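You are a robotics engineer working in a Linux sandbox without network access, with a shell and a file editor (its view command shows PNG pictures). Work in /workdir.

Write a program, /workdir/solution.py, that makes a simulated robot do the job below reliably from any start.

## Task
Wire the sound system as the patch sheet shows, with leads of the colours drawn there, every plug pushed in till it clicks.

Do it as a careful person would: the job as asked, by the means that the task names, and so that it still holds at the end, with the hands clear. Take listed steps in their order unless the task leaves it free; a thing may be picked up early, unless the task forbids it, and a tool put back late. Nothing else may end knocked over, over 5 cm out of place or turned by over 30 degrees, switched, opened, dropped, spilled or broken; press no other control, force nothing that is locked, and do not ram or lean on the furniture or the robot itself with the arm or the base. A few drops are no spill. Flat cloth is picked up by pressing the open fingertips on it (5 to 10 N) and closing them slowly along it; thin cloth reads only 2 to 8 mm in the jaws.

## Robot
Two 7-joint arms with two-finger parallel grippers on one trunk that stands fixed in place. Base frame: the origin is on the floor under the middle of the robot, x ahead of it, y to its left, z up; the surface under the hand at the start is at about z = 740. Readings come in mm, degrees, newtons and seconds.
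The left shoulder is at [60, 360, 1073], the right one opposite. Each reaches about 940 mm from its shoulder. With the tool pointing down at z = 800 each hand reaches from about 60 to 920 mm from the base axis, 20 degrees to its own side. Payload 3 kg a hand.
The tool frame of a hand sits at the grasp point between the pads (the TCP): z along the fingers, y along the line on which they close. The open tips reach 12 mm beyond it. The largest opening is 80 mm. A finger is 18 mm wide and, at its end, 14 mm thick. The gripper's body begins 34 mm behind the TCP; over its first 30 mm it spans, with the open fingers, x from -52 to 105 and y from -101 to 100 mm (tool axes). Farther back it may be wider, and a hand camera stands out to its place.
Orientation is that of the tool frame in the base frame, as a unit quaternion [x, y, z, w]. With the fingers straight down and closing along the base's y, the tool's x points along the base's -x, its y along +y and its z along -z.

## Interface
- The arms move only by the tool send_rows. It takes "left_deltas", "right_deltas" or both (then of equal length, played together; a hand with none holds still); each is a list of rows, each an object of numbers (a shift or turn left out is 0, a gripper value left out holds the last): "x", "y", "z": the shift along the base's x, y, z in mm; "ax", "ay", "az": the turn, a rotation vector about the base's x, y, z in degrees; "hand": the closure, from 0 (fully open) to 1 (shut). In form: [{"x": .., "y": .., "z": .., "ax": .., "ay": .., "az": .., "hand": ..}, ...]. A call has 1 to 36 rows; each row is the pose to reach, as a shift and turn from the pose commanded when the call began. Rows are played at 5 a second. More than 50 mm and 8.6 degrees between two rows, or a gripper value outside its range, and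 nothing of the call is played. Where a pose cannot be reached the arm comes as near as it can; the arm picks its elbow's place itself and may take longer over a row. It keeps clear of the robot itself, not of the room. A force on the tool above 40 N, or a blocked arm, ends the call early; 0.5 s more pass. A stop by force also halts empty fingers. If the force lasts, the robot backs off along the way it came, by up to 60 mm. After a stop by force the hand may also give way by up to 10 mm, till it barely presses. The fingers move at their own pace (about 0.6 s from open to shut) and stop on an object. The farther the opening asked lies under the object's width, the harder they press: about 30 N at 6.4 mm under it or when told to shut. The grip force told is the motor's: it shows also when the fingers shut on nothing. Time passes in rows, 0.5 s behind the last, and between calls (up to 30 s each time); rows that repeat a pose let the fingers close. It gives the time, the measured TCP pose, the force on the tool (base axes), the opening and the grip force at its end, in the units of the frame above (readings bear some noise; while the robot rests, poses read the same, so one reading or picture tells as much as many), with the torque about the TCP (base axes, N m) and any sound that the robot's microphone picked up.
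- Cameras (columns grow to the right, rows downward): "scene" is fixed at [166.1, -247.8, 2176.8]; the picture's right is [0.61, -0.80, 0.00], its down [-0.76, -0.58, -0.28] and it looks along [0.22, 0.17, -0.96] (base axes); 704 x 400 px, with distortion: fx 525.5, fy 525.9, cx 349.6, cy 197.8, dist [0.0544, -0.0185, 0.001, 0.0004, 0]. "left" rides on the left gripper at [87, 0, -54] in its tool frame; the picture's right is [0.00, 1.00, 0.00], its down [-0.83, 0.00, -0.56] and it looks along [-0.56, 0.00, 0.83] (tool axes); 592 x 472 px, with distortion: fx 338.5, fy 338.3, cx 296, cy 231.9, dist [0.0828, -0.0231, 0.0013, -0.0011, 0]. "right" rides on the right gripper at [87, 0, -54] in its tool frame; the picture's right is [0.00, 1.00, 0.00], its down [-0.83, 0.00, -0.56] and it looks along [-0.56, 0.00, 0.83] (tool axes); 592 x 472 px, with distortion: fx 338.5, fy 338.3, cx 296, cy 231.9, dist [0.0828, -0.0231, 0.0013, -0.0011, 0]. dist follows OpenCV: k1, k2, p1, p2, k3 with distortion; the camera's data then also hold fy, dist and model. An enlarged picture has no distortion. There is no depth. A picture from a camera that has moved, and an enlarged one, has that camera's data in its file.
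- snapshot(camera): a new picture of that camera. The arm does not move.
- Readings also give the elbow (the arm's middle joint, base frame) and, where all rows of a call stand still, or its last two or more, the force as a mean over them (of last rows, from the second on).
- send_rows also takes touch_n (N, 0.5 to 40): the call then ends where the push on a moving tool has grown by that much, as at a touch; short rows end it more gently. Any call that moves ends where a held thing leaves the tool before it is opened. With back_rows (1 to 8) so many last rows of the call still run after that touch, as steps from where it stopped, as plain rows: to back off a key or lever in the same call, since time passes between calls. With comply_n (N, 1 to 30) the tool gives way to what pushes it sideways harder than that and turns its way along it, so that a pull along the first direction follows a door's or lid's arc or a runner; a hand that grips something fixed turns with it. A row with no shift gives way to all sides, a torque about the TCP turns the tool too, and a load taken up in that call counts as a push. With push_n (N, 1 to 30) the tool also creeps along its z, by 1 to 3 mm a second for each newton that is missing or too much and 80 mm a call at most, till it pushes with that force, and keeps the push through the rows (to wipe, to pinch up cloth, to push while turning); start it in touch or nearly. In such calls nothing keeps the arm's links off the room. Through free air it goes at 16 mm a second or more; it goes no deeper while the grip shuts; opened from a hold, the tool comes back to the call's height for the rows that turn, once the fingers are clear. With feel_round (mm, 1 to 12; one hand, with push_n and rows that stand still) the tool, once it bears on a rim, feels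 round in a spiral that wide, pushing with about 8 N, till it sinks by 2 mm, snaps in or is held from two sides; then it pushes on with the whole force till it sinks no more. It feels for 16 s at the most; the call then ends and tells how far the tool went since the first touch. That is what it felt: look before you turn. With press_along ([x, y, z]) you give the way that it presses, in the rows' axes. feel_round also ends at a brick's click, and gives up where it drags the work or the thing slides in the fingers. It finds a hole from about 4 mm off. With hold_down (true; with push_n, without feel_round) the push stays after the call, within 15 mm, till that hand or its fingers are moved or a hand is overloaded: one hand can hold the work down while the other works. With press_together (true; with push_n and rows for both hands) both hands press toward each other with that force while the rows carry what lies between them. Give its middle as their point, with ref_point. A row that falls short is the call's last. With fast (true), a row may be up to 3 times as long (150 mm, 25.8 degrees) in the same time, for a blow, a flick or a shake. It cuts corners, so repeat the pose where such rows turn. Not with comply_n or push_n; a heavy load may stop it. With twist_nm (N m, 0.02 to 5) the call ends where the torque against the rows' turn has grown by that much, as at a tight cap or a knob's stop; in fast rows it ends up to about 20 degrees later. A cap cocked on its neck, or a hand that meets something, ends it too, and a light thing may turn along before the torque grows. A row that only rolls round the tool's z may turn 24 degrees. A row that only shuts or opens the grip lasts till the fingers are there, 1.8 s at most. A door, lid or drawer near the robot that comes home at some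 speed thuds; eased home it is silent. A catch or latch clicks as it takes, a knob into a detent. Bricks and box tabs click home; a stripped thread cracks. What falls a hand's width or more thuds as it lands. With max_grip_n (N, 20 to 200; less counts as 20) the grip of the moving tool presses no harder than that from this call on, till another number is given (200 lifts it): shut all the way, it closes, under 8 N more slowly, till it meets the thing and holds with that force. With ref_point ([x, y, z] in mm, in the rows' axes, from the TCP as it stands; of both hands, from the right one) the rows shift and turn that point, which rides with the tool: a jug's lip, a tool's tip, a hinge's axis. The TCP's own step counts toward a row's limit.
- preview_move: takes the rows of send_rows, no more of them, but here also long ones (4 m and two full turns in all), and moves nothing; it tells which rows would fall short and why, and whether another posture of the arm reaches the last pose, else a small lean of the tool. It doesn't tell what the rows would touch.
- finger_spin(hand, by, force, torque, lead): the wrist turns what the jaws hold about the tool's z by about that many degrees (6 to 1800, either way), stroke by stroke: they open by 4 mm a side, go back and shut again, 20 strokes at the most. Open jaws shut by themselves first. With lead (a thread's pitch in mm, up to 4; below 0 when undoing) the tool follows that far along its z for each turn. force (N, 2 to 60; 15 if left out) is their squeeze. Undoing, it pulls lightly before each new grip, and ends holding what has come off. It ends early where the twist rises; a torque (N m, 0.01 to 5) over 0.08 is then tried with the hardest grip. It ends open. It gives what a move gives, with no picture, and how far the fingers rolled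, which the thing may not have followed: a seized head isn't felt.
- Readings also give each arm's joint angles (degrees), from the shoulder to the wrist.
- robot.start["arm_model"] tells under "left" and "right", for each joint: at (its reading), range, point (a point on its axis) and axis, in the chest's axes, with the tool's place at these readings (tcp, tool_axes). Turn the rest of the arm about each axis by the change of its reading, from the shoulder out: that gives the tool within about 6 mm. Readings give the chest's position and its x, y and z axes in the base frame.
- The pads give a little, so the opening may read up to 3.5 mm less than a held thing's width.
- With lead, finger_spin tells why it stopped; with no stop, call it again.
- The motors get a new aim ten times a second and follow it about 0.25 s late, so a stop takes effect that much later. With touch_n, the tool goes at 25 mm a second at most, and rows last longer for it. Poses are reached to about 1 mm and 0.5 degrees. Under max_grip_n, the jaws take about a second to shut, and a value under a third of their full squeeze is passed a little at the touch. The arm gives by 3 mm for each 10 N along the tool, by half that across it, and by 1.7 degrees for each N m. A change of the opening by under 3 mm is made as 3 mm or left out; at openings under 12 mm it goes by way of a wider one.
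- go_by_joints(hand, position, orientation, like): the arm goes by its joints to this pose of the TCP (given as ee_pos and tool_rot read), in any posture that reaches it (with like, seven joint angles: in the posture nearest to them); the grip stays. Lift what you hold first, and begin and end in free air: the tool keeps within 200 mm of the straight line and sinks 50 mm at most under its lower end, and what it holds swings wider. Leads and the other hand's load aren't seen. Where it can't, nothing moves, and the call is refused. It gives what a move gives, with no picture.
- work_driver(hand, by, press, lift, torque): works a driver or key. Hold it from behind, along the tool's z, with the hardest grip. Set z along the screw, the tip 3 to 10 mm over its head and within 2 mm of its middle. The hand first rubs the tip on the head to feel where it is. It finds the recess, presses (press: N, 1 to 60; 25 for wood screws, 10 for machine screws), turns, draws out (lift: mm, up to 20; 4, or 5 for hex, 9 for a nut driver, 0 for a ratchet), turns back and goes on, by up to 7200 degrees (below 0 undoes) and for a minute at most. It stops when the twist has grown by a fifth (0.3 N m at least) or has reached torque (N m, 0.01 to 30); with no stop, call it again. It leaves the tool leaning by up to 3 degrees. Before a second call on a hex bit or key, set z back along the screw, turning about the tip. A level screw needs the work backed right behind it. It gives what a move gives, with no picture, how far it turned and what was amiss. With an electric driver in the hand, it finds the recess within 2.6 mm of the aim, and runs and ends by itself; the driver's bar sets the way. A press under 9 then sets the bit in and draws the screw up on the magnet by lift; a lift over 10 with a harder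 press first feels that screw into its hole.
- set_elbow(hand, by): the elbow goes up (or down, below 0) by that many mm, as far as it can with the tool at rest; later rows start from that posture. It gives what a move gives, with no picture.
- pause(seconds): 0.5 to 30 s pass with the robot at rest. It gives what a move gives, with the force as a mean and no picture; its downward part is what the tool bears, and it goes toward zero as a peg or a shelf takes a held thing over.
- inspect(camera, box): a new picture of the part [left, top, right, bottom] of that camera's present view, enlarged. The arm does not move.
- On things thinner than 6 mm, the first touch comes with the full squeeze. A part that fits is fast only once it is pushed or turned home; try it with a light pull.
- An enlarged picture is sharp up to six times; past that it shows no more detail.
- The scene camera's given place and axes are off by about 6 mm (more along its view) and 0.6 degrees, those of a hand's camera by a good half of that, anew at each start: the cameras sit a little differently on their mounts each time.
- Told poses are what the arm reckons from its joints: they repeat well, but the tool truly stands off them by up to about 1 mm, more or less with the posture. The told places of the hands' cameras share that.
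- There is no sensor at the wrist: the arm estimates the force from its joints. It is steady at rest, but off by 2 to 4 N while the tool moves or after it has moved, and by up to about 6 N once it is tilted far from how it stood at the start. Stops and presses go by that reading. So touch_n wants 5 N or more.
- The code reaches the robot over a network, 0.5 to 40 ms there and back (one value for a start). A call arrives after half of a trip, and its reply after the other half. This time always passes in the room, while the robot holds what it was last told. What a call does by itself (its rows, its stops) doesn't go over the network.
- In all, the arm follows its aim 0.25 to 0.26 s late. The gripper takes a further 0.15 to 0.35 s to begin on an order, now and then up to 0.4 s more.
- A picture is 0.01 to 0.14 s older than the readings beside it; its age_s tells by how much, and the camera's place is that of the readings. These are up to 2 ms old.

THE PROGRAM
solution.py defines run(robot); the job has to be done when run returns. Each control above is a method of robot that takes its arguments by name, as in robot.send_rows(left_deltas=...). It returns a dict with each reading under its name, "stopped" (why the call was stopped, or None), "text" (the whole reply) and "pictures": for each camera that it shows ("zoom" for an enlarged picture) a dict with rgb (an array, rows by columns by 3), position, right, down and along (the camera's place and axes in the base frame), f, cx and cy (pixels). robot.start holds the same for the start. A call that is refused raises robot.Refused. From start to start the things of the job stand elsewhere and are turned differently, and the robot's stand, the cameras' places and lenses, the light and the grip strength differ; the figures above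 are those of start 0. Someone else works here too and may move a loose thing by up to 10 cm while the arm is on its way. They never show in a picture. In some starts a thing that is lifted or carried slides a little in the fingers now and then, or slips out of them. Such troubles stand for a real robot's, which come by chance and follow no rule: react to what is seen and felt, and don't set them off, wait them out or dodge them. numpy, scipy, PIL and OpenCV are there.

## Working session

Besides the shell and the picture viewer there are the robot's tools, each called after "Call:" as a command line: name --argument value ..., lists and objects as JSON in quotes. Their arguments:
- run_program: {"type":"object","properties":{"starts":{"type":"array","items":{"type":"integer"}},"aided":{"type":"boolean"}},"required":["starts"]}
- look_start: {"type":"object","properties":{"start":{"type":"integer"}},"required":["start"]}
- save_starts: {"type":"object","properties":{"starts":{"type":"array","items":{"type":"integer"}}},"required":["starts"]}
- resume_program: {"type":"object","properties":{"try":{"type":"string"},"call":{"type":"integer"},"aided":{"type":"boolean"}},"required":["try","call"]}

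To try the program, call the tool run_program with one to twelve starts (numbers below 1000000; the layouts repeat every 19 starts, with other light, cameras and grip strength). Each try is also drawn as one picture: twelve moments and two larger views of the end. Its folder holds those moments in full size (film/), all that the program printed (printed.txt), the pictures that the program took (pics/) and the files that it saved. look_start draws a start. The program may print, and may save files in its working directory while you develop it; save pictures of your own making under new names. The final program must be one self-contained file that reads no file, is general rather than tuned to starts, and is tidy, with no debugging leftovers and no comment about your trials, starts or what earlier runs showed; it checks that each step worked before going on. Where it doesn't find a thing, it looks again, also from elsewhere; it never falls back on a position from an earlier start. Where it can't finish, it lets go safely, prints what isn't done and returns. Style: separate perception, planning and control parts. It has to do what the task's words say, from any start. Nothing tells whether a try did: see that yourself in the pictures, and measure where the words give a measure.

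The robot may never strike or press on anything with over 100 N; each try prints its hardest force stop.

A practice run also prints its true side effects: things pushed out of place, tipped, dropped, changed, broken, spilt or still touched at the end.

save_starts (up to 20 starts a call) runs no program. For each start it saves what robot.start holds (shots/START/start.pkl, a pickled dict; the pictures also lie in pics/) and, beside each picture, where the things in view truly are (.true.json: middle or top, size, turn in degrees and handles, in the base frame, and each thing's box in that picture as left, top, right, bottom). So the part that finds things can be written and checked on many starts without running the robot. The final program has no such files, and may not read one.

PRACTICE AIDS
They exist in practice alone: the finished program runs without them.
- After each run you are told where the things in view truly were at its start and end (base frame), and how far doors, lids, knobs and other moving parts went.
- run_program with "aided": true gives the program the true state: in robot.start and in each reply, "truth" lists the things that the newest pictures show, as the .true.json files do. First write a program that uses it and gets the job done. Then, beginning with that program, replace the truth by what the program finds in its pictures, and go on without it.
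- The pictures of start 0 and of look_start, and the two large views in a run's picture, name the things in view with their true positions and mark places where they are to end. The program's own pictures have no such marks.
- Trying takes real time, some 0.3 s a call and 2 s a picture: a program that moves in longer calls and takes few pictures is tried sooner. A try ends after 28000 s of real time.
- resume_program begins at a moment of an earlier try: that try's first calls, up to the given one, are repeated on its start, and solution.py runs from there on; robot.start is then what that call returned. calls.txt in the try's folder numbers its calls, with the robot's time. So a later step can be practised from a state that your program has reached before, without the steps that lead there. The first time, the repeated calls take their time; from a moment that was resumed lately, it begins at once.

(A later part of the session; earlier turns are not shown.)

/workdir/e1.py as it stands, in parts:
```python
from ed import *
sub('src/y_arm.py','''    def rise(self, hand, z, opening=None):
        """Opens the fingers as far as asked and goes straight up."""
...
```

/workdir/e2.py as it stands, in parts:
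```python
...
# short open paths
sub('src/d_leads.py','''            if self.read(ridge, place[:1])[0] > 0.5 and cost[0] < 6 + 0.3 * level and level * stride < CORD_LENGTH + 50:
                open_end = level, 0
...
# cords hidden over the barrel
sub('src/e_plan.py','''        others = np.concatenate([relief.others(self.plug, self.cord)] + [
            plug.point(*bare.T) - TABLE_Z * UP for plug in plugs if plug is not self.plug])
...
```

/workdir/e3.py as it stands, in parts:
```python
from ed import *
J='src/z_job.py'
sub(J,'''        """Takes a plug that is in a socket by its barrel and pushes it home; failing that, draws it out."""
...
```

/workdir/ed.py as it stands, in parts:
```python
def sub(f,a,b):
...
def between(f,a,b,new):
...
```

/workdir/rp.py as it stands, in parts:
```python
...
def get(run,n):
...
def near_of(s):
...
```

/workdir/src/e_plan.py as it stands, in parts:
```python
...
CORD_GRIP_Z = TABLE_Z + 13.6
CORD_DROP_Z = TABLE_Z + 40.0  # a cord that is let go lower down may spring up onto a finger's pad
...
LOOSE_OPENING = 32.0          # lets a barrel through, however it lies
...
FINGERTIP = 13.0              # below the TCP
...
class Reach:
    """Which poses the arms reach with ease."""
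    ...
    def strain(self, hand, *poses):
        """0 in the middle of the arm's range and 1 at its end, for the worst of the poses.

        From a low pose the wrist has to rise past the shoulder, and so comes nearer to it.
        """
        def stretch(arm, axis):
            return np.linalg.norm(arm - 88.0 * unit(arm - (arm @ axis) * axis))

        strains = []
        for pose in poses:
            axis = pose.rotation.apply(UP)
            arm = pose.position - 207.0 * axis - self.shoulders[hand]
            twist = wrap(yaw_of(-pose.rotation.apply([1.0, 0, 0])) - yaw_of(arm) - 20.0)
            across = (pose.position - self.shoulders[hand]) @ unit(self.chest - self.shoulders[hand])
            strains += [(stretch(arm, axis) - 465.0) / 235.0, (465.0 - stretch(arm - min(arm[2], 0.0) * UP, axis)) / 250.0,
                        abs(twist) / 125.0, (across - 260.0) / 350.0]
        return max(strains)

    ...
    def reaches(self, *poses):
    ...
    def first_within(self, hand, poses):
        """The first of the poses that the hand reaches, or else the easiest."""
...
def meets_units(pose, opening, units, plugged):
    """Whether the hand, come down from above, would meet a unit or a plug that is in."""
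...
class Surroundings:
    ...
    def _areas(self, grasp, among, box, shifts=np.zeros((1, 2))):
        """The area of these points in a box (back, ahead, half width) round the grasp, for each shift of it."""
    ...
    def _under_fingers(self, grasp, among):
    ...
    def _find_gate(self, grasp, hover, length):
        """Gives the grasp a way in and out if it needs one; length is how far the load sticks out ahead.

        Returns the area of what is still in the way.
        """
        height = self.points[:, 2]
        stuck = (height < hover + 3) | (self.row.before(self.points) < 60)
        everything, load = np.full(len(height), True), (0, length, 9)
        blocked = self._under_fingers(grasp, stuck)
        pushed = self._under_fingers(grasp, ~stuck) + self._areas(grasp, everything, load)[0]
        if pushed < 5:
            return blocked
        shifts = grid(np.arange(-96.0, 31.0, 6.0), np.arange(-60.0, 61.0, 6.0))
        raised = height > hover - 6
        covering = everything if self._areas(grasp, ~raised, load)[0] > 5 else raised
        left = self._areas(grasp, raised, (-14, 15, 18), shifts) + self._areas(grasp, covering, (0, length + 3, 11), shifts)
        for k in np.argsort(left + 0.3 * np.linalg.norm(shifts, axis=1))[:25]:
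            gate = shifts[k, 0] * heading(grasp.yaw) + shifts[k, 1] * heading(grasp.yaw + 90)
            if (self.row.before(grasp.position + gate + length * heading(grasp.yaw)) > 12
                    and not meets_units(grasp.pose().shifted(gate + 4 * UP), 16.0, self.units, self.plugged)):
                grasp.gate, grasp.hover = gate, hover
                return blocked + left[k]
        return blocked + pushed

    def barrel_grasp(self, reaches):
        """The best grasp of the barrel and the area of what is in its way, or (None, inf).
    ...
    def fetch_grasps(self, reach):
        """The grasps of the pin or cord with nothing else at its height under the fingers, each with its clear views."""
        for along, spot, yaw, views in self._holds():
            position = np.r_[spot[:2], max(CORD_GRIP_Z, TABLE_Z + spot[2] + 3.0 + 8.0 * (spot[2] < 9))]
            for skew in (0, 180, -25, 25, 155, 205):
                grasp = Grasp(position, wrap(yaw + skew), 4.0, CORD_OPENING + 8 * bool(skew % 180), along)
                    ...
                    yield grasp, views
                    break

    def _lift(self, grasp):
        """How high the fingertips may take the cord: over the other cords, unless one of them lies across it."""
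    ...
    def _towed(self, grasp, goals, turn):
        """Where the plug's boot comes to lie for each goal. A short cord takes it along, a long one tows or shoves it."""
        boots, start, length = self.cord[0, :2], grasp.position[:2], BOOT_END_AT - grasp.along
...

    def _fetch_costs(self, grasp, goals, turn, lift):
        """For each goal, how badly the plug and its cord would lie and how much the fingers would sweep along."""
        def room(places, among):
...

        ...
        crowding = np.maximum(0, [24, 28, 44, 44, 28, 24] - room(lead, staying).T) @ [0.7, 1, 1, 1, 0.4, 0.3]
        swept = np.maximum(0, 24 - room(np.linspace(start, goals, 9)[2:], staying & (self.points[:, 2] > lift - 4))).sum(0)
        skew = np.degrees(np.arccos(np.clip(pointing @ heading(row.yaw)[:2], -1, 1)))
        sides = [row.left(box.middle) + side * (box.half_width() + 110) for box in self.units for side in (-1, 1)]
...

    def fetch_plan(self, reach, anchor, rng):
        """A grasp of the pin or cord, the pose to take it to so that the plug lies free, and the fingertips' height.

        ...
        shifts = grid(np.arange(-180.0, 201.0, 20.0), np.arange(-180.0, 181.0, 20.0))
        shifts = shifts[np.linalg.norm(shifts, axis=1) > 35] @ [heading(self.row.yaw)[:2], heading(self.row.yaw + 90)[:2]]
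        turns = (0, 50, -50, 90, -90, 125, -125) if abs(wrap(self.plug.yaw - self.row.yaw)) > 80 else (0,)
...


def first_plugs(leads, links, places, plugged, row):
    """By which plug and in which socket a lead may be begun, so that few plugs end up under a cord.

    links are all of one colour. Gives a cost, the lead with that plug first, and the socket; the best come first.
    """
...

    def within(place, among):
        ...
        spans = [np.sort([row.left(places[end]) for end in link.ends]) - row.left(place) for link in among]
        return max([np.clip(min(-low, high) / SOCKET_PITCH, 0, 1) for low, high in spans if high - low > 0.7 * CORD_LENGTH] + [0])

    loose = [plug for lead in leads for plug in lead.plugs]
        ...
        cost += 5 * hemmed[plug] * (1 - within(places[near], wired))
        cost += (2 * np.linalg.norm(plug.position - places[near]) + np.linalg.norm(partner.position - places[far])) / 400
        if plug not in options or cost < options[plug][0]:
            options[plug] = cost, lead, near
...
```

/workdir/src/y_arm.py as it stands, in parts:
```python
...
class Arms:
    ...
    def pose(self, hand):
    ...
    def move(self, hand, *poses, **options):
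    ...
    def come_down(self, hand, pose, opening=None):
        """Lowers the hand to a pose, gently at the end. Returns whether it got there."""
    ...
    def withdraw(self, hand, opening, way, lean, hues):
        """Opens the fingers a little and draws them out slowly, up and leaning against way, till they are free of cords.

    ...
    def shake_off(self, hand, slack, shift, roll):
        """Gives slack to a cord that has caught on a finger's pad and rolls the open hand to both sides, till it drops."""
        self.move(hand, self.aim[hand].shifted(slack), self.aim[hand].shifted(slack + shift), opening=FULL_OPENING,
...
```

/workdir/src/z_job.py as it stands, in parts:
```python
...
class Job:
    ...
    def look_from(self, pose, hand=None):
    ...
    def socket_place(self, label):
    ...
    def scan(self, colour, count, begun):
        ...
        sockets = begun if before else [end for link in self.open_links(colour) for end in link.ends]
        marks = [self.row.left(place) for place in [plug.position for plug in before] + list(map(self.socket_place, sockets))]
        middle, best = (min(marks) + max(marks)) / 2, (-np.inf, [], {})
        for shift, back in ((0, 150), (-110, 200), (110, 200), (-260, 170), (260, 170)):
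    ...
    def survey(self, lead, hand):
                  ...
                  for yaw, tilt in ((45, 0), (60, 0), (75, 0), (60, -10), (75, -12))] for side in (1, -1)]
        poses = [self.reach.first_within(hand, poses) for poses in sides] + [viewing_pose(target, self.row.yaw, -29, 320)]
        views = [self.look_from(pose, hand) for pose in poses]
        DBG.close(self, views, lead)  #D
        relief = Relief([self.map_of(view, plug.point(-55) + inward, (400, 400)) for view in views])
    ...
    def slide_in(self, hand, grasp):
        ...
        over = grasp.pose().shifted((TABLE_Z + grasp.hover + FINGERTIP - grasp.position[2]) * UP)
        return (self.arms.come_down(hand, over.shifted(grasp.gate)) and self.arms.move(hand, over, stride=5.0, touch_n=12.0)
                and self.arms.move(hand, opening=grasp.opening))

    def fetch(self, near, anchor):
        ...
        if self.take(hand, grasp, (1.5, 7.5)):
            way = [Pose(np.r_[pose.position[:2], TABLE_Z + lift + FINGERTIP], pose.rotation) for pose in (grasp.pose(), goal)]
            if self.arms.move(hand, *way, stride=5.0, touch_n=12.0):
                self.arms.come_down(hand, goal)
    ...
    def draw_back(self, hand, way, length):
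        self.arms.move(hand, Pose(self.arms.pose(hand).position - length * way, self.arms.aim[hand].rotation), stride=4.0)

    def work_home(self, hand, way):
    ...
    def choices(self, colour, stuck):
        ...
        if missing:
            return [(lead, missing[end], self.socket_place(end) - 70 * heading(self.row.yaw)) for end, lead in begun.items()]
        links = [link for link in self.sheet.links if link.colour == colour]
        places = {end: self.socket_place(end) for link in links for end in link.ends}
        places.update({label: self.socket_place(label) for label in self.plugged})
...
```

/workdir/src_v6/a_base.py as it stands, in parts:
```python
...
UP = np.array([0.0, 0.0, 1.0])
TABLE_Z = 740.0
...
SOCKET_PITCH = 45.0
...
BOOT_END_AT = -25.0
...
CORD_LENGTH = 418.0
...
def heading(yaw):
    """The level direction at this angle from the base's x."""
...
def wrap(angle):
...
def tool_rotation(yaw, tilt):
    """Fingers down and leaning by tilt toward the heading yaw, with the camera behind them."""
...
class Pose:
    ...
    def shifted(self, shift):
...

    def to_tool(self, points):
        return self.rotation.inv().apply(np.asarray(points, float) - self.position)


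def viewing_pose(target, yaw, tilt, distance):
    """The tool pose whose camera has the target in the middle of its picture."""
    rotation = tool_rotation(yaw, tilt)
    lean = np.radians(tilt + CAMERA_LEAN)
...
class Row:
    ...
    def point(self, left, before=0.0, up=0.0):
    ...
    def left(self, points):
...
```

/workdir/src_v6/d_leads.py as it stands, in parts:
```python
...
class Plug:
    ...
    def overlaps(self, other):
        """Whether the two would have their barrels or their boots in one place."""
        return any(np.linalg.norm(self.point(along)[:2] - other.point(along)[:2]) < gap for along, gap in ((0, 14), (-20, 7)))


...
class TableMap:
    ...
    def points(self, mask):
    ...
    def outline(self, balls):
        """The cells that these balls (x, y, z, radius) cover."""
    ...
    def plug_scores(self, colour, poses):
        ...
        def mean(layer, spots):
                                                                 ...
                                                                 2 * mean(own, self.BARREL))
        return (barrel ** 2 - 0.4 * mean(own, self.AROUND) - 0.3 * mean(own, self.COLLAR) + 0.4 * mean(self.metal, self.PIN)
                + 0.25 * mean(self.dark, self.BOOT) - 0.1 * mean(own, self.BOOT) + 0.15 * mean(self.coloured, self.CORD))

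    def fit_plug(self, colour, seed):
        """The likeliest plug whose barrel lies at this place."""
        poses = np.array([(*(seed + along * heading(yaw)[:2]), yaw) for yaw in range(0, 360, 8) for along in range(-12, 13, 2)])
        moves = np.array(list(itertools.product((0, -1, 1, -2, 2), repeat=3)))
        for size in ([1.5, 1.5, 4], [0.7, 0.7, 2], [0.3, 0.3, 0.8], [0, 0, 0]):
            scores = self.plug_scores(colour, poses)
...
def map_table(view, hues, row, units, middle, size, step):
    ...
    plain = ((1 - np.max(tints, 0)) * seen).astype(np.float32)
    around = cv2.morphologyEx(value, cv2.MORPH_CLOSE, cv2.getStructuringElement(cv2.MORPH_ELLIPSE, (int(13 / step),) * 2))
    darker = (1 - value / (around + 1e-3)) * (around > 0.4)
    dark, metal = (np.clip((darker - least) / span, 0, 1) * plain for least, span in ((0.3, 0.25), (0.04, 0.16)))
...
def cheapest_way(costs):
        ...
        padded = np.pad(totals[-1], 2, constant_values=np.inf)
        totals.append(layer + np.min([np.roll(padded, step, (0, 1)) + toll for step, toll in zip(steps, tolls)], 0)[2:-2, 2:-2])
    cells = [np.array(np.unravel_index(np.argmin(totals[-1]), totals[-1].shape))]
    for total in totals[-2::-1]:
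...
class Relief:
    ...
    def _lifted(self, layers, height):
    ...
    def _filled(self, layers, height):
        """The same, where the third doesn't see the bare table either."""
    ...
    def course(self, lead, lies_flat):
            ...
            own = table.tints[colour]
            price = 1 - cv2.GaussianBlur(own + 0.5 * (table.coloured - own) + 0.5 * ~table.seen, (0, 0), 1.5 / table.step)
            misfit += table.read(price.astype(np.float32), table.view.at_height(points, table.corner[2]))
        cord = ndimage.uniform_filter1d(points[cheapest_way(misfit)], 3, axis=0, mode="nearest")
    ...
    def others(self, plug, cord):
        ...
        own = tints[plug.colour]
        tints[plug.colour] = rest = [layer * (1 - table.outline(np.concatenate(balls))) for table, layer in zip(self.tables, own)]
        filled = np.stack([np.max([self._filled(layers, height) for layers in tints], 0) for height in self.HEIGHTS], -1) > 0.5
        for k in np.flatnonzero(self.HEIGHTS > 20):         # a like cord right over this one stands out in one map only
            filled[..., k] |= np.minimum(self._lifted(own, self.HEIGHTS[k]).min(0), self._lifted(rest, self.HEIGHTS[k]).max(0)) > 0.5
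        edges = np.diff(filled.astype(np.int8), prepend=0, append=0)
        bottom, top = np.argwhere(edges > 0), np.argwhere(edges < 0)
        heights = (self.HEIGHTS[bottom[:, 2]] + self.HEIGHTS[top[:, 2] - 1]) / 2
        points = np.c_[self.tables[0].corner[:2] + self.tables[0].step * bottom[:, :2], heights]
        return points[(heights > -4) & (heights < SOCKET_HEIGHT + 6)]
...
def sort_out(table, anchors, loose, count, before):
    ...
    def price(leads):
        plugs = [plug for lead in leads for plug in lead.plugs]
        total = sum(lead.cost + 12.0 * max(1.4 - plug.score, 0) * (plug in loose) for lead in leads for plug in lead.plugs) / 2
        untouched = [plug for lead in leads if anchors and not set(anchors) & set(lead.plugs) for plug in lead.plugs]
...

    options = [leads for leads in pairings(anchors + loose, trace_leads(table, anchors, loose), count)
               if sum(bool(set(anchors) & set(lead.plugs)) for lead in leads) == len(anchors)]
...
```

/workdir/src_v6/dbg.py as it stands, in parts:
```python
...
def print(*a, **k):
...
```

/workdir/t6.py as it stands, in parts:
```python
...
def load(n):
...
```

```bash
cd /workdir && cat src/b_row.py src/c_sheet.py; cat build.py
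```

```text
# ----------------------------------------------------------------------------------------------
# Perception: the units and their sockets
# ----------------------------------------------------------------------------------------------

def find_row(views):
    """The row of units, from the blue one as seen from above and before it."""
    corner, step, shape = np.array([420.0, -500.0, TABLE_Z]), 2.0, (300, 550)
    foot = []
    for view in views:
        image, seen = view.flatten(corner, [step, 0, 0], [0, step, 0], shape)
        image = balanced(image, seen & (np.arange(shape[0]) < 110)[:, None])
        blue = ndimage.binary_opening(blue_mask(image) & seen, np.ones((3, 3)))
        pale = image.min(-1) > 0.35
        for column in range(shape[1]):
            rows = np.flatnonzero(blue[:, column])
            if len(rows) > 12 and rows[0] > 14 and pale[rows[0] - 14:rows[0] - 6, column].mean() > 0.7:
                foot.append(corner[:2] + step * np.array([rows[0], column]))
    if len(foot) < 60:
        return None
    foot = np.array(foot)
    best_score, edge = 0.0, None
    for yaw in np.arange(-25.0, 25.1, 0.5):
        depth = foot @ heading(yaw)[:2]
        for level in np.unique(np.round(depth / 2)) * 2:
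            score = np.maximum(0, 1 - ((depth - level) / 5) ** 2)
            if score.sum() > best_score:
                best_score, edge = score.sum(), foot[score > 0]
    yaw = -np.degrees(np.arctan(np.polyfit(edge[:, 1], edge[:, 0], 1)[0]))
    row = Row(np.r_[edge.mean(0), TABLE_Z], yaw)
    low, high = np.percentile(row.left(edge), [1, 99])
    return Row(row.point((low + high) / 2), yaw) if 200 < high - low < 400 else None


def ring_response(image, step, blur=0.45):
    """How much each cell of a flattened front looks like the middle of a socket, from -1 to 1."""
    half = int(8.4 / step)
    radius = step * np.hypot(*np.mgrid[-half - 6:half + 7, -half - 6:half + 7])
    pattern = np.select([radius < 3.7, radius < 4.4, radius < 7.35, radius < 8.6], [0.15, 0.8, 0.0, 1.0], 0.5)
    pattern = cv2.GaussianBlur(pattern.astype(np.float32), (0, 0), blur / step)[6:-6, 6:-6]
    weight = (radius[6:-6, 6:-6] < 8.3).astype(np.float32)
    weight /= weight.sum()
    pattern = pattern - (pattern * weight).sum()
    grey = image.astype(np.float32).mean(-1)
    grey -= grey.mean()
    spread = cv2.filter2D(grey * grey, -1, weight) - cv2.filter2D(grey, -1, weight) ** 2
    return cv2.filter2D(grey, -1, pattern * weight) / np.sqrt((spread + 6.0) * (pattern ** 2 * weight).sum())


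def centre_ring(view, guess, yaw, reach=2.5):
    """The pixel of the socket's middle near the guess, and how well it matches."""
    step = 0.2
    half = int((reach + 9) / step)
    down, across = -step * UP, -step * heading(yaw + 90)
    image, _ = view.flatten(guess - half * (down + across), down, across, (2 * half + 1,) * 2)
    inner = int(reach / step)
    response = ring_response(image, step)[half - inner:half + inner + 1, half - inner:half + inner + 1]
    row, column = np.unravel_index(np.argmax(response[1:-1, 1:-1]), (2 * inner - 1,) * 2)
    patch = response[row:row + 3, column:column + 3]
    fine = [np.clip((a - c) / min(2 * (a - 2 * b + c), -1e-6), -1, 1) for a, b, c in (patch[:, 1], patch[1])]
    place = guess + (row + 1 - inner + fine[0]) * down + (column + 1 - inner + fine[1]) * across
    return view.project(place), float(patch[1, 1])


def find_rings(view, row, socket_z, depths=range(-20, 61, 10)):
    """The sockets in a picture, each as (pixel, place); depths are tried before the row."""
    step, found = 0.5, []
    middle = row.left(view.position)
    for depth in depths:
        corner = row.point(middle + 400, depth, socket_z - TABLE_Z + 18)
        down, across = -step * UP, -step * heading(row.yaw + 90)
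        image, seen = view.flatten(corner, down, across, (73, 1600))
        response = ring_response(image, step) * ndimage.minimum_filter(seen, 35, mode="constant")
        for r, c in np.argwhere((response > 0.5) & (response == ndimage.maximum_filter(response, 15))):
            found.append((response[r, c], view.at_height(corner + r * down + c * across, socket_z)))
    rings, tried = [], []
    for _, place in sorted(found, key=lambda item: -item[0]):
        pixel = view.project(place)
        if all(np.linalg.norm(pixel - other) > 6 for other in tried):
            tried.append(pixel)
            pixel, match = centre_ring(view, place, row.yaw)
            if match > 0.68:
                rings.append((pixel, view.on_plane([pixel], socket_z * UP, UP)[0]))
    return rings


def group_sockets(places, row, counts):
    """Sorts sightings into units with these numbers of sockets. Gives each its (unit, socket), or None."""
    left, before = row.left(places), row.before(places)
    order, clusters = np.argsort(-left), []
    for k in order:
        home = [c for c in clusters if abs(left[c].mean() - left[k]) < 16 and abs(before[c].mean() - before[k]) < 24]
        if home:
            home[0].append(k)
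        else:
            clusters.append([k])
    middles = np.array([[left[c].mean(), before[c].mean()] for c in clusters])
    chains = []
    for k in sorted(range(len(clusters)), key=lambda k: -middles[k, 0]):
        home = [c for c in chains if np.all(np.abs(middles[c[-1]] - middles[k] - [SOCKET_PITCH, 0]) < [10, 22])]
        if home:
            home[0].append(k)
        else:
            chains.append([k])
    chains = sorted(chains, key=lambda chain: -sum(len(clusters[k]) for k in chain))[:len(counts)]
    chains.sort(key=lambda chain: -middles[chain[0], 0])
    if [len(chain) for chain in chains] != list(counts):
        return None
    return {k: (u, s) for u, chain in enumerate(chains) for s, c in enumerate(chain) for k in clusters[c]}


def adjust(sightings, counts, row):
    """Fits the units' places and both cameras' mounts to the sightings (hand, view, pixel, place, label)."""
    def unpack(values):
        mounts = dict(zip(HANDS, values[:12].reshape(2, 6)))
        return mounts, [Unit(np.r_[pose[:2], TABLE_Z + SOCKET_HEIGHT], pose[2], count, values[12])
                        for pose, count in zip(values[13:].reshape(-1, 3), counts)]

    def misfit(values):
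        mounts, units = unpack(values)
        parts = [values[:12] / np.tile([3, 3, 3, 0.3, 0.3, 0.3], 2)]
        for view, (hand, pixels, labels) in by_view.items():
            view.set_mount(mounts[hand])
            parts.append((view.project([units[u].socket(s) for u, s in labels]) - pixels).ravel() / 0.6)
        return np.concatenate(parts)

    by_view = {}
    for hand, view, pixel, _, label in sightings:
        entry = by_view.setdefault(view, (hand, [], []))
        entry[1].append(pixel)
        entry[2].append(label)
    first = [np.r_[np.mean([place[:2] + (s - (count - 1) / 2) * SOCKET_PITCH * heading(row.yaw + 90)[:2]
                            for *_, place, (owner, s) in sightings if owner == u], 0), row.yaw]
             for u, count in enumerate(counts)]
    start = np.r_[np.zeros(12), SOCKET_PITCH, np.ravel(first)]
    fit = optimize.least_squares(misfit, start, loss="soft_l1")
    return (*unpack(fit.x), float(np.median(np.abs(fit.fun[12:]))))


def refit_unit(box, places, free):
    """The unit moved onto the sockets seen at these places, and which of its free sockets they are."""
    places = np.reshape(places, (-1, 3))
    best = 0.0, box, {}
    for place, index, turn in itertools.product(places, free, np.arange(-12.0, 12.1, 1.5)):
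        moved = replace(box, yaw=box.yaw + turn)
        moved.middle = box.middle + place - moved.socket(index)
        gaps = np.linalg.norm(places[:, None] - [moved.socket(k) for k in free], axis=2)
        matches = {k: places[np.argmin(gaps[:, n])] for n, k in enumerate(free) if gaps[:, n].min() < 2.5}
        shift = np.linalg.norm(moved.middle - box.middle)
        score = len(matches) - shift / 30 - abs(turn) / 200
        if score > best[0] and (len(matches) > 1 or turn == 0) and shift < 20:
            best = score, moved, matches
    _, moved, matches = best
    if len(matches) > 1:
        order = sorted(matches)
        lever = (order[-1] - order[0]) * box.pitch
        seen_yaw = yaw_of(matches[order[0]] - matches[order[-1]]) - 90
        if abs(seen_yaw - box.yaw) > np.degrees(0.6 / lever):
            moved.yaw = seen_yaw
    if matches:
        moved.middle = moved.middle + np.mean([place - moved.socket(k) for k, place in matches.items()], 0)
    return moved, set(matches)


def unit_top(view, box, margin=0):
    """The print on the front part of a unit's top, laid flat at 1 mm, with that much more round it."""
    half = round(box.half_width()) - 4 + margin
    corner = box.front().point(half, margin - 4, UNIT_HEIGHT)
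    image, seen = view.flatten(corner, heading(box.yaw), -heading(box.yaw + 90), (70 + 2 * margin, 2 * half + 1))
    near, wide = (cv2.GaussianBlur(image.astype(np.float32).mean(-1), (0, 0), blur) for blur in (1.0, 4.0))
    return (near - wide) / (wide + 20) * ndimage.minimum_filter(seen, 9)


def find_top(view, box, top):
    """The unit moved to where its top, as unit_top gave it, shows now. None if it doesn't show."""
    for reach, turns in ((120, np.arange(-30.0, 30.1, 2.0)), (5, np.arange(-2.0, 2.1, 0.25))):
        options = []
        for yaw in box.yaw + turns:
            around = unit_top(view, replace(box, yaw=yaw), reach)
            _, match, _, (column, row) = cv2.minMaxLoc(cv2.matchTemplate(around, top, cv2.TM_CCORR_NORMED))
            shift = (row - reach) * heading(yaw) - (column - reach) * heading(yaw + 90)
            options.append((match, replace(box, middle=box.middle + shift, yaw=yaw)))
        match, box = max(options, key=lambda option: option[0])
    print('   top', round(match, 2))  #D
    return box if match > 0.5 else None


def table_depth(view, row):
    """How far the table reaches before the row, or as far as the picture shows it."""
    corner = row.point(row.left(view.position) + 300, 200)
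    image, seen = view.flatten(corner, -2 * heading(row.yaw), -2 * heading(row.yaw + 90), (200, 300))
    pale = ((balanced(image, seen).min(-1) > 0.55) & seen).sum(1) > 0.4 * seen.sum(1) + 10
    return 200.0 + 2.0 * np.argmin(np.r_[pale, False])


# ----------------------------------------------------------------------------------------------
# Perception: the patch sheet
# ----------------------------------------------------------------------------------------------

@dataclass
class Link:
    """One line of the sheet: its colour (an index into the hues) and its sockets as (unit, socket)."""
    colour: int
    ends: tuple


@dataclass
class Sheet:
    counts: list
    hues: list
    links: list


def upright_sheet(view):
    """The picture turned upright and balanced on the paper, and the box of the blue block drawn on it."""
    rgb = view.rgb[::-1, ::-1]
    image = balanced(rgb, rgb.max(-1) - rgb.min(-1) < 0.35 * rgb.max(-1))
    labels, _ = ndimage.label(ndimage.binary_opening(blue_mask(image), np.ones((2, 2))))
    best = None
    for rows, columns in ndimage.find_objects(labels):
        height, width = rows.stop - rows.start, columns.stop - columns.start
        below = image[rows.stop + 3:rows.stop + height, columns].min(-1)
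        above = image[max(rows.start - 5, 0):max(rows.start - 2, 0), columns].min(-1)
        on_paper = below.size and above.size and np.median(below) > 0.55 and np.median(above) > 0.55
        if on_paper and width > 50 and 1.4 < width / height < 3.5 and (best is None or width > best[2]):
            best = columns.start, rows.start, width, height
    return image, best


def sheet_box(view):
    """The part of a picture that holds the sheet's diagram, or None."""
    _, block = upright_sheet(view)
    if block is None:
        return None
    left, top, width, height = block
    rows, columns = view.rgb.shape[:2]
    box = (columns - left - 2.5 * width, rows - top - 3.4 * height,
           columns - left + 0.85 * width, rows - top + 0.5 * height)
    return [int(v) for v in np.clip(box, 0, [columns, rows] * 2)]


def sheet_symbols(image, block):
    """The sockets drawn in the blocks, as (column, row) from left to right: dark dots in light rings."""
    _, top, width, height = block
    grey = cv2.GaussianBlur(image.mean(-1), (0, 0), width / 400)
    rows, columns = np.mgrid[top + 0.6 * height:top + 1.05 * height:0.5, 0:grey.shape[1]:0.5]
    best = np.full(rows.shape, -1.0)
    for radius in width * np.array([0.034, 0.037, 0.040]):
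        steps = []
        for angle in np.radians(np.arange(-30, 211, 30)):
            ring, dot = (sample(grey, rows - r * np.sin(angle), columns + r * np.cos(angle))
                         for r in (radius, 0.62 * radius))
            steps.append((ring - dot) / (ring + 0.25))
        best = np.maximum(best, np.sort(steps, 0)[:3].mean(0))
    peaks = (best > 0.12) & (best == ndimage.maximum_filter(best, int(width * 0.2)))
    found = np.c_[columns[peaks], rows[peaks]]
    lines = [np.polyfit(*found[list(pair)].T, 1) for pair in itertools.combinations(range(len(found)), 2)
             if np.ptp(found[list(pair), 0]) > width]
    on_line = [np.abs(np.polyval(line, found[:, 0]) - found[:, 1]) < 0.02 * width for line in lines]
    found = found[max(on_line, key=np.sum)] if lines else found[:0]
    return found[np.argsort(found[:, 0])]


def line_bottom(mask, column, row, width):
    """Follows a drawn line downward, across the lines that cross it, to where it runs level."""
    last, reach = row, int(np.ceil(0.03 * width))
    while row < min(last + 0.06 * width, mask.shape[0] - 1):
        row += 1
        middle = int(round(column))
        near = np.flatnonzero(mask[row, max(middle - reach, 0):middle + reach + 1]) + max(middle - reach, 0)
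        if np.any(np.abs(near - column) < 0.6 * reach):
            last = row
            if len(near) < 1.2 * reach:
                column += np.clip(near.mean() - column, -0.4, 0.4)
    return np.array([column, last])


def read_sheet(view):
    """The units' numbers of sockets and the coloured lines between them, or None if they don't add up."""
    image, block = upright_sheet(view)
    symbols = sheet_symbols(image, block) if block else []
    if len(symbols) < 4:
        return None
    width, height = block[2:]
    gaps = np.diff(symbols[:, 0])
    owners = np.r_[0, np.cumsum(gaps > 1.3 * np.median(gaps))]
    slope = np.polyfit(*symbols.T, 1)[0]
    hue, saturation, value = hsv(cv2.GaussianBlur(image, (0, 0), 0.7))
    inked = (saturation > 0.35) & (value > 0.25)
    hues, masks, ends = [], [], []
    for k, (column, row) in enumerate(symbols):
        below = np.s_[int(row + 0.27 * height):int(row + 0.4 * height), int(column) - 2:int(column) + 4]
        if inked[below].mean() < 0.25:
            continue
        tint = float(np.median(hue[below][inked[below]]))
        if all(abs(wrap(tint - other)) > 20 for other in hues):
            hues.append(tint)
            masks.append(inked & (np.abs(wrap(hue - tint)) < 20))
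        colour = int(np.argmin(np.abs(wrap(tint - np.array(hues)))))
        bottom = line_bottom(masks[colour], column, int(row + 0.27 * height), width)
        label = int(owners[k]), int(k - np.argmax(owners == owners[k]))
        ends.append((colour, bottom[1] - slope * bottom[0], bottom, label))
    ends.sort(key=lambda end: end[:2])
    links = []
    for first, second in zip(ends[::2], ends[1::2]):
        between = np.linspace(first[2], second[2], 30)[5:-5].astype(int)
        drawn = np.mean([masks[first[0]][r - int(0.05 * width):r + int(0.03 * width), c].any() for c, r in between])
        if first[0] != second[0] or abs(first[1] - second[1]) > 0.15 * height or drawn < 0.6:
            return None
        links.append(Link(first[0], tuple(sorted((first[3], second[3])))))
    return Sheet(np.bincount(owners).tolist(), hues, links) if links and len(ends) % 2 == 0 else None


import sys,glob,re
final='final' in sys.argv
extra=[a for a in sys.argv[1:] if a.endswith('.py')]
files=sorted(glob.glob('/workdir/src/[a-z]_*.py'))
txt=''.join(open(f).read() for f in files)
if final:
    txt=''.join(l for l in txt.splitlines(True) if not l.rstrip().endswith('#D'))
else:
    txt+='\n\n'+open('/workdir/src/dbg.py').read()+''.join(open(f).read() for f in extra)
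out='/workdir/lib.py' if 'lib' in sys.argv else '/workdir/solution.py'
open(out,'w').write(txt.rstrip()+'\n')
```

```bash
cd /workdir && cat > /tmp/e.py <<'E'
import sys; sys.path.insert(0,'/workdir')
from ed import *
between('src/a_base.py','\n    def to_tool','\n\ndef viewing_pose','')
d='src/d_leads.py'
sub(d,'''        return any(np.linalg.norm(self.point(along)[:2] - other.point(along)[:2]) < gap for along, gap in ((0, 14), (-20, 7)))
''','''        return any(np.linalg.norm((self.point(along) - other.point(along))[:2]) < gap
                   for along, gap in ((0, 14), (-20, 7)))
''')
sub(d,'''        return (barrel ** 2 - 0.4 * mean(own, self.AROUND) - 0.3 * mean(own, self.COLLAR) + 0.4 * mean(self.metal, self.PIN)
                + 0.25 * mean(self.dark, self.BOOT) - 0.1 * mean(own, self.BOOT) + 0.15 * mean(self.coloured, self.CORD))
''','''        return (barrel ** 2 - 0.4 * mean(own, self.AROUND) - 0.3 * mean(own, self.COLLAR)
                + 0.4 * mean(self.metal, self.PIN) + 0.25 * mean(self.dark, self.BOOT) - 0.1 * mean(own, self.BOOT)
                + 0.15 * mean(self.coloured, self.CORD))
''')
sub(d,'''yaw) for yaw in range(0, 360, 8) for along in range(-12, 13, 2)])
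''','''yaw)
                          for yaw in range(0, 360, 8) for along in range(-12, 13, 2)])
''')
sub(d,'''    around = cv2.morphologyEx(value, cv2.MORPH_CLOSE, cv2.getStructuringElement(cv2.MORPH_ELLIPSE, (int(13 / step),) * 2))
''','''    disc = cv2.getStructuringElement(cv2.MORPH_ELLIPSE, (int(13 / step),) * 2)
    around = cv2.morphologyEx(value, cv2.MORPH_CLOSE, disc)
''')
sub(d,'''        totals.append(layer + np.min([np.roll(padded, step, (0, 1)) + toll for step, toll in zip(steps, tolls)], 0)[2:-2, 2:-2])
''','''        arrivals = [np.roll(padded, step, (0, 1)) + toll for step, toll in zip(steps, tolls)]
        totals.append(layer + np.min(arrivals, 0)[2:-2, 2:-2])
''')
sub(d,'''            price = 1 - cv2.GaussianBlur(own + 0.5 * (table.coloured - own) + 0.5 * ~table.seen, (0, 0), 1.5 / table.step)
''','''            likely = own + 0.5 * (table.coloured - own) + 0.5 * ~table.seen
            price = 1 - cv2.GaussianBlur(likely, (0, 0), 1.5 / table.step)
''')
between(d,'        tints[plug.colour] = rest =','        edges = np.diff','''        rest = [layer * (1 - table.outline(np.concatenate(balls))) for table, layer in zip(self.tables, own)]
        tints[plug.colour] = rest
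        filled = np.stack([np.max([self._filled(layers, height) for layers in tints], 0) > 0.5
                           for height in self.HEIGHTS], -1)
        for k in np.flatnonzero(self.HEIGHTS > 20):     # a like cord right over this one stands out in one map only
            height = self.HEIGHTS[k]
            filled[..., k] |= np.minimum(self._lifted(own, height).min(0), self._lifted(rest, height).max(0)) > 0.5
''')
between(d,'        total = sum(lead.cost + 12.0','    options = [leads for leads in pairings','''        faint = sum(max(1.4 - plug.score, 0) for plug in plugs if plug in loose)
        left_over = sum(plug.score - 1.1 for plug in loose if plug not in plugs)
        untouched = [plug for lead in leads if anchors and not set(anchors) & set(lead.plugs) for plug in lead.plugs]
        moved = sum(min([np.linalg.norm(plug.position - old.position) / 20 for old in before] + [1.5])
                    for plug in untouched)
        return sum(lead.cost for lead in leads) + 6.0 * faint + 20.0 * left_over + moved

''')
e='src/e_plan.py'
sub(e,'''            strains += [(stretch(arm, axis) - 465.0) / 235.0, (465.0 - stretch(arm - min(arm[2], 0.0) * UP, axis)) / 250.0,
                        abs(twist) / 125.0, (across - 260.0) / 350.0]
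''','''            far, near = stretch(arm, axis) - 465.0, 465.0 - stretch(arm - min(arm[2], 0.0) * UP, axis)
            strains += [far / 235.0, near / 250.0, abs(twist) / 125.0, (across - 260.0) / 350.0]
''')
sub(e,'''        left = self._areas(grasp, raised, (-14, 15, 18), shifts) + self._areas(grasp, covering, (0, length + 3, 11), shifts)
''','''        left = (self._areas(grasp, raised, (-14, 15, 18), shifts)
                + self._areas(grasp, covering, (0, length + 3, 11), shifts))
''')
sub(e,'"""The grasps of the pin or cord with nothing else at its height under the fingers, each with its clear views."""','"""The grasps of the pin or cord with nothing else that low under the fingers, each with its clear views."""')
sub(e,'"""Where the plug\'s boot comes to lie for each goal. A short cord takes it along, a long one tows or shoves it."""','"""Where the plug\'s boot ends up for each goal. A short cord takes it along, a long one tows or shoves it."""')
sub(e,'''        swept = np.maximum(0, 24 - room(np.linspace(start, goals, 9)[2:], staying & (self.points[:, 2] > lift - 4))).sum(0)
''','''        raised = staying & (self.points[:, 2] > lift - 4)
        swept = np.maximum(0, 24 - room(np.linspace(start, goals, 9)[2:], raised)).sum(0)
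''')
between(e,'        shifts = shifts[np.linalg.norm(shifts, axis=1) > 35]','\n\ndef first_plugs','''        axes = np.array([heading(self.row.yaw), heading(self.row.yaw + 90)])[:, :2]
        shifts = shifts[np.linalg.norm(shifts, axis=1) > 35] @ axes
        turns = (0, 50, -50, 90, -90, 125, -125) if abs(wrap(self.plug.yaw - self.row.yaw)) > 80 else (0,)
        options = []
        for grasp, views in self.fetch_grasps(reach):
            lift, goals = self._lift(grasp), grasp.position[:2] + shifts
            tether = CORD_LENGTH - abs(BOOT_END_AT - grasp.along) - 45
            base = (rng.uniform(0, 10) + 0.1 * self._under_fingers(grasp, self.points[:, 2] > 0) + grasp.opening
                    + 50.0 * (3 - views))
            for turn in turns if grasp.along > BOOT_END_AT - 45 else (0,):
                costs = base + self._fetch_costs(grasp, goals, turn, lift) + rng.uniform(0, 3, len(goals))
                if anchor is not None:
                    costs[np.linalg.norm(goals - anchor[:2], axis=1) > tether] = np.inf
                best = [k for k in np.argsort(costs)[:6] if np.isfinite(costs[k])]
                options += [(costs[k], grasp, goals[k], turn, lift) for k in best]
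        for cost, grasp, place, turn, lift in sorted(options, key=lambda option: option[0]):
            z = CORD_GRIP_Z + 3 if grasp.along > 0 else max(CORD_DROP_Z, grasp.position[2])
            halfway, goal = (Pose(np.r_[place, z], tool_rotation(grasp.yaw + part * turn, grasp.tilt))
                             for part in (0.5, 1.0))
            if (reach.reaches(grasp.pose(), halfway, goal)
                    and not meets_units(goal, LOOSE_OPENING, self.units, self.plugged)
                    and self._find_gate(grasp, grasp.position[2] - TABLE_Z - 2.5, 0.0) < 6):
                self.cost = cost; self.turn = turn; self.pred = self._towed(grasp, place[None], turn)[0]  #D
                return grasp, goal, lift
        return None
''')
sub(e,'''        return max([np.clip(min(-low, high) / SOCKET_PITCH, 0, 1) for low, high in spans if high - low > 0.7 * CORD_LENGTH] + [0])
''','''        depths = [min(-low, high) for low, high in spans if high - low > 0.7 * CORD_LENGTH]
        return min(max(depths + [0.0]) / SOCKET_PITCH, 1.0)
''')
sub(e,'''        cost += (2 * np.linalg.norm(plug.position - places[near]) + np.linalg.norm(partner.position - places[far])) / 400
''','''        cost += np.linalg.norm([plug.position - places[near], partner.position - places[far]], axis=1) @ [2, 1] / 400
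''')
y='src/y_arm.py'
sub(y,'"""Opens the fingers a little and draws them out slowly, up and leaning against way, till they are free of cords.','"""Opens the fingers a little and draws them slowly up, leaning against way, till they are free of cords.')
sub(y,'"""Gives slack to a cord that has caught on a finger\'s pad and rolls the open hand to both sides, till it drops."""','"""Gives slack to a cord that has caught on a finger\'s pad and rolls the open hand to both sides to drop it."""')
z='src/z_job.py'
sub(z,'''        marks = [self.row.left(place) for place in [plug.position for plug in before] + list(map(self.socket_place, sockets))]
''','''        marks = self.row.left([plug.position for plug in before] + [self.socket_place(label) for label in sockets])
''')
sub(z,'''        poses = [self.reach.first_within(hand, poses) for poses in sides] + [viewing_pose(target, self.row.yaw, -29, 320)]
        views = [self.look_from(pose, hand) for pose in poses]
''','''        poses = [self.reach.first_within(hand, side) for side in sides]
        views = [self.look_from(pose, hand) for pose in poses + [viewing_pose(target, self.row.yaw, -29, 320)]]
''')
sub(z,'''        return (self.arms.come_down(hand, over.shifted(grasp.gate)) and self.arms.move(hand, over, stride=5.0, touch_n=12.0)
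                and self.arms''','''        return (self.arms.come_down(hand, over.shifted(grasp.gate))
                and self.arms.move(hand, over, stride=5.0, touch_n=12.0)
                and self.arms''')
sub(z,'''            way = [Pose(np.r_[pose.position[:2], TABLE_Z + lift + FINGERTIP], pose.rotation) for pose in (grasp.pose(), goal)]
''','''            z = TABLE_Z + lift + FINGERTIP
            way = [Pose(np.r_[pose.position[:2], z], pose.rotation) for pose in (grasp.pose(), goal)]
''')
sub(z,'''        self.arms.move(hand, Pose(self.arms.pose(hand).position - length * way, self.arms.aim[hand].rotation), stride=4.0)
''','''        here = Pose(self.arms.pose(hand).position, self.arms.aim[hand].rotation)
        self.arms.move(hand, here.shifted(-length * way), stride=4.0)
''')
sub(z,'''            return [(lead, missing[end], self.socket_place(end) - 70 * heading(self.row.yaw)) for end, lead in begun.items()]
''','''            return [(lead, missing[end], self.socket_place(end) - 70 * heading(self.row.yaw))
                    for end, lead in begun.items()]
''')
E
python3 /tmp/e.py; python3 build.py final; awk 'length($0)>120' solution.py; python3 -c "import solution"; wc solution.py; sed -n 104,118p src/a_base.py; python3 build.py lib; python3 build.py; python3 -c "import solution"; cat rp.py | head -60
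```

```text
 1878 11679 97963 solution.py
    position: np.ndarray
    rotation: Rotation

    def shifted(self, shift):
        return Pose(self.position + shift, self.rotation)

    def to_base(self, points):
        return self.position + self.rotation.apply(np.array(points, float))


def viewing_pose(target, yaw, tilt, distance):
    """The tool pose whose camera has the target in the middle of its picture."""
    rotation = tool_rotation(yaw, tilt)
    lean = np.radians(tilt + CAMERA_LEAN)
    sight = np.sin(lean) * heading(yaw) - np.cos(lean) * UP
import pickle,glob,sys
from viz import *
np.set_printoptions(precision=2,suppress=True,linewidth=200)
class S: pass
def get(run,n):
    if isinstance(n,int): n=glob.glob(f'/workdir/runs/{run}/d{n:03d}_*.pkl')[0]
    d=pickle.load(open(n,'rb')); s=S(); s.__dict__.update(d); s.kind=n.split('_')[-1][:-4]; s.f=n
    s.units=[Unit(*u) for u in d['units']]; s.row=Row(*d['row']); s.view=View(d['picture'],d['mount']); s.row.depth=min(s.row.depth,350.0)
    if 'pictures' in d: s.views=[View(p,d['mount']) for p in d['pictures']]
    return s
def table_of(s):
    return map_table(s.view,s.hues,s.row,s.units,s.row.point(s.row.left(s.view.position),220,LYING_HEIGHT),(480,800),1.0)
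def near_of(s):
    p=Plug(s.plug[0],s.plug[1],s.colour,s.plug[2])
    if hasattr(s,'eye'): v=View(s.eye[0]); v.position=s.eye[1]
    else: v=get(None,[g for g in sorted(glob.glob(s.f.rsplit('/',1)[0]+'/d*_scan.pkl')) if g<s.f][-1]).view
    s.relief=Relief([map_table(w,s.hues,s.row,s.units,p.point(-55)+max(s.row.before(p.point(-35))+60-s.row.depth,0)*heading(s.row.yaw),(400,400),1.0) for w in s.views])
    return Surroundings(s.relief,Lead((p,p),s.path,0,v),s.row,s.units,s.plugged)
def draw_near(s,near,scale=1.3,text=None):
    tm=s.relief.tables[-1]; boxes=[]; paths=[near.cord[:,:2]]
    reach=Reach(pickle.load(open(f"/workdir/shots/{int(s.f.split('start')[1].split('/')[0])%19}/start.pkl",'rb')))
    g,area=near.barrel_grasp(lambda g:reach.reaches(g.pose()))
    text=f'{text} a{area:.0f}'
    if area>8:
        mine=[k for k,c in s.plugged.items() if c==s.colour]
        anchor=s.units[mine[-1][0]].socket(mine[-1][1])-70*heading(s.row.yaw) if len(mine)%2 else None
        plan=near.fetch_plan(reach,anchor,np.random.default_rng(0))
        g=plan and plan[0]
        if plan: paths.append(np.array([g.position[:2],plan[1].position[:2],near.pred])); text+=f' L{-25-g.along:.0f} z{g.position[2]-740:.0f} lift{plan[2]:.0f} c{near.cost:.0f} t{near.turn}'
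    if g:
        w=g.opening/2+14; P=Plug(g.position,g.yaw,0); boxes.append(P.point([-9,11,11,-9],[-w,-w,w,w]))
        if g.hover: boxes.append(Plug(g.position+g.gate,g.yaw,0).point([-9,11,11,50,11,11,-9],[-14,-14,0,0,0,14,14]))
    pts=np.r_[near.points[near.along==-np.inf],near.cord[near.clear_views==3]]
    return draw(tm,[near.plug],paths,scale,boxes=boxes,text=text,heights=pts)
def show(run,n,scale=1.0):
    s=get(run,n)
    if s.kind in('held','seat','lift'): 
        im=np.ascontiguousarray(s.view.rgb[::-1,::-1]); cv2.putText(im,f'{run} {n}',(3,14),0,.45,(255,255,0),1); return im
    if s.kind=='close': return draw_near(s,near_of(s),text=f'{run} {n}')
    tm=table_of(s); P=[p for c in range(3) for p in tm.find_plugs(c)]
    return draw(tm,P,[l[1] for l in s.leads] if s.kind=='scan' else [],scale*0.65,text=f'{run} {n}')
if __name__=='__main__':
    ims=[];run=None
    for a in sys.argv[1:]:
        if '_' in a: run=a
        else: ims.append(show(run,int(a)))
    sheet_of(ims,3 if len(ims)>4 else 2)
```

```bash
cd /workdir && cat > /tmp/c.py <<'E'
import sys; sys.path.insert(0,'/workdir')
from rp import *
import glob
for f in sorted(glob.glob('/workdir/runs/027_start145/d*_close.pkl'))[:6]:
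    s=get(None,f); near=near_of(s)
    reach=Reach(pickle.load(open("/workdir/shots/12/start.pkl",'rb')))
    g,a=near.barrel_grasp(lambda g:reach.reaches(g.pose()))
    p=near.fetch_plan(reach,None,np.random.default_rng(0))
    print(f[-14:],a,p and p[1].position)
E
python3 /tmp/c.py; grep "^GRASP\|^FETCH" runs/027_start145/log.txt | head -8 | cut -c1-60
```

```text
d002_close.pkl 0 [382.21 153.42 780.  ]
d005_close.pkl 0 [401.12 167.22 780.  ]
d008_close.pkl 0 [401.27 424.45 780.  ]
d011_close.pkl inf [309.51 292.58 780.  ]
d013_close.pkl 42 [380.95 306.88 780.  ]
d017_close.pkl 0 [378.82 327.32 780.  ]
GRASP 0 True [ 0.8 -0.2  0. ] -1 1.75 0 Grasp(position=array
GRASP 0 True [-0.   0.6  0. ] -1 1.73 0 Grasp(position=array
GRASP 0 True [-0.2 -0.7  0. ] 0 1.76 0 Grasp(position=array(
GRASP inf True [-0.6  0.3  0. ] -1 1.67 None None
FETCH (Grasp(position=array([469.53, 272.77, 754.5 ]), yaw=3
GRASP 42 True [ 1.3 -0.8  0. ] -2 1.68 28 Grasp(position=arr
FETCH (Grasp(position=array([400.99, 266.9 , 757.5 ]), yaw=-
GRASP 0 True [ 1.3 -0.9  0. ] 0 1.72 0 Grasp(position=array(
```

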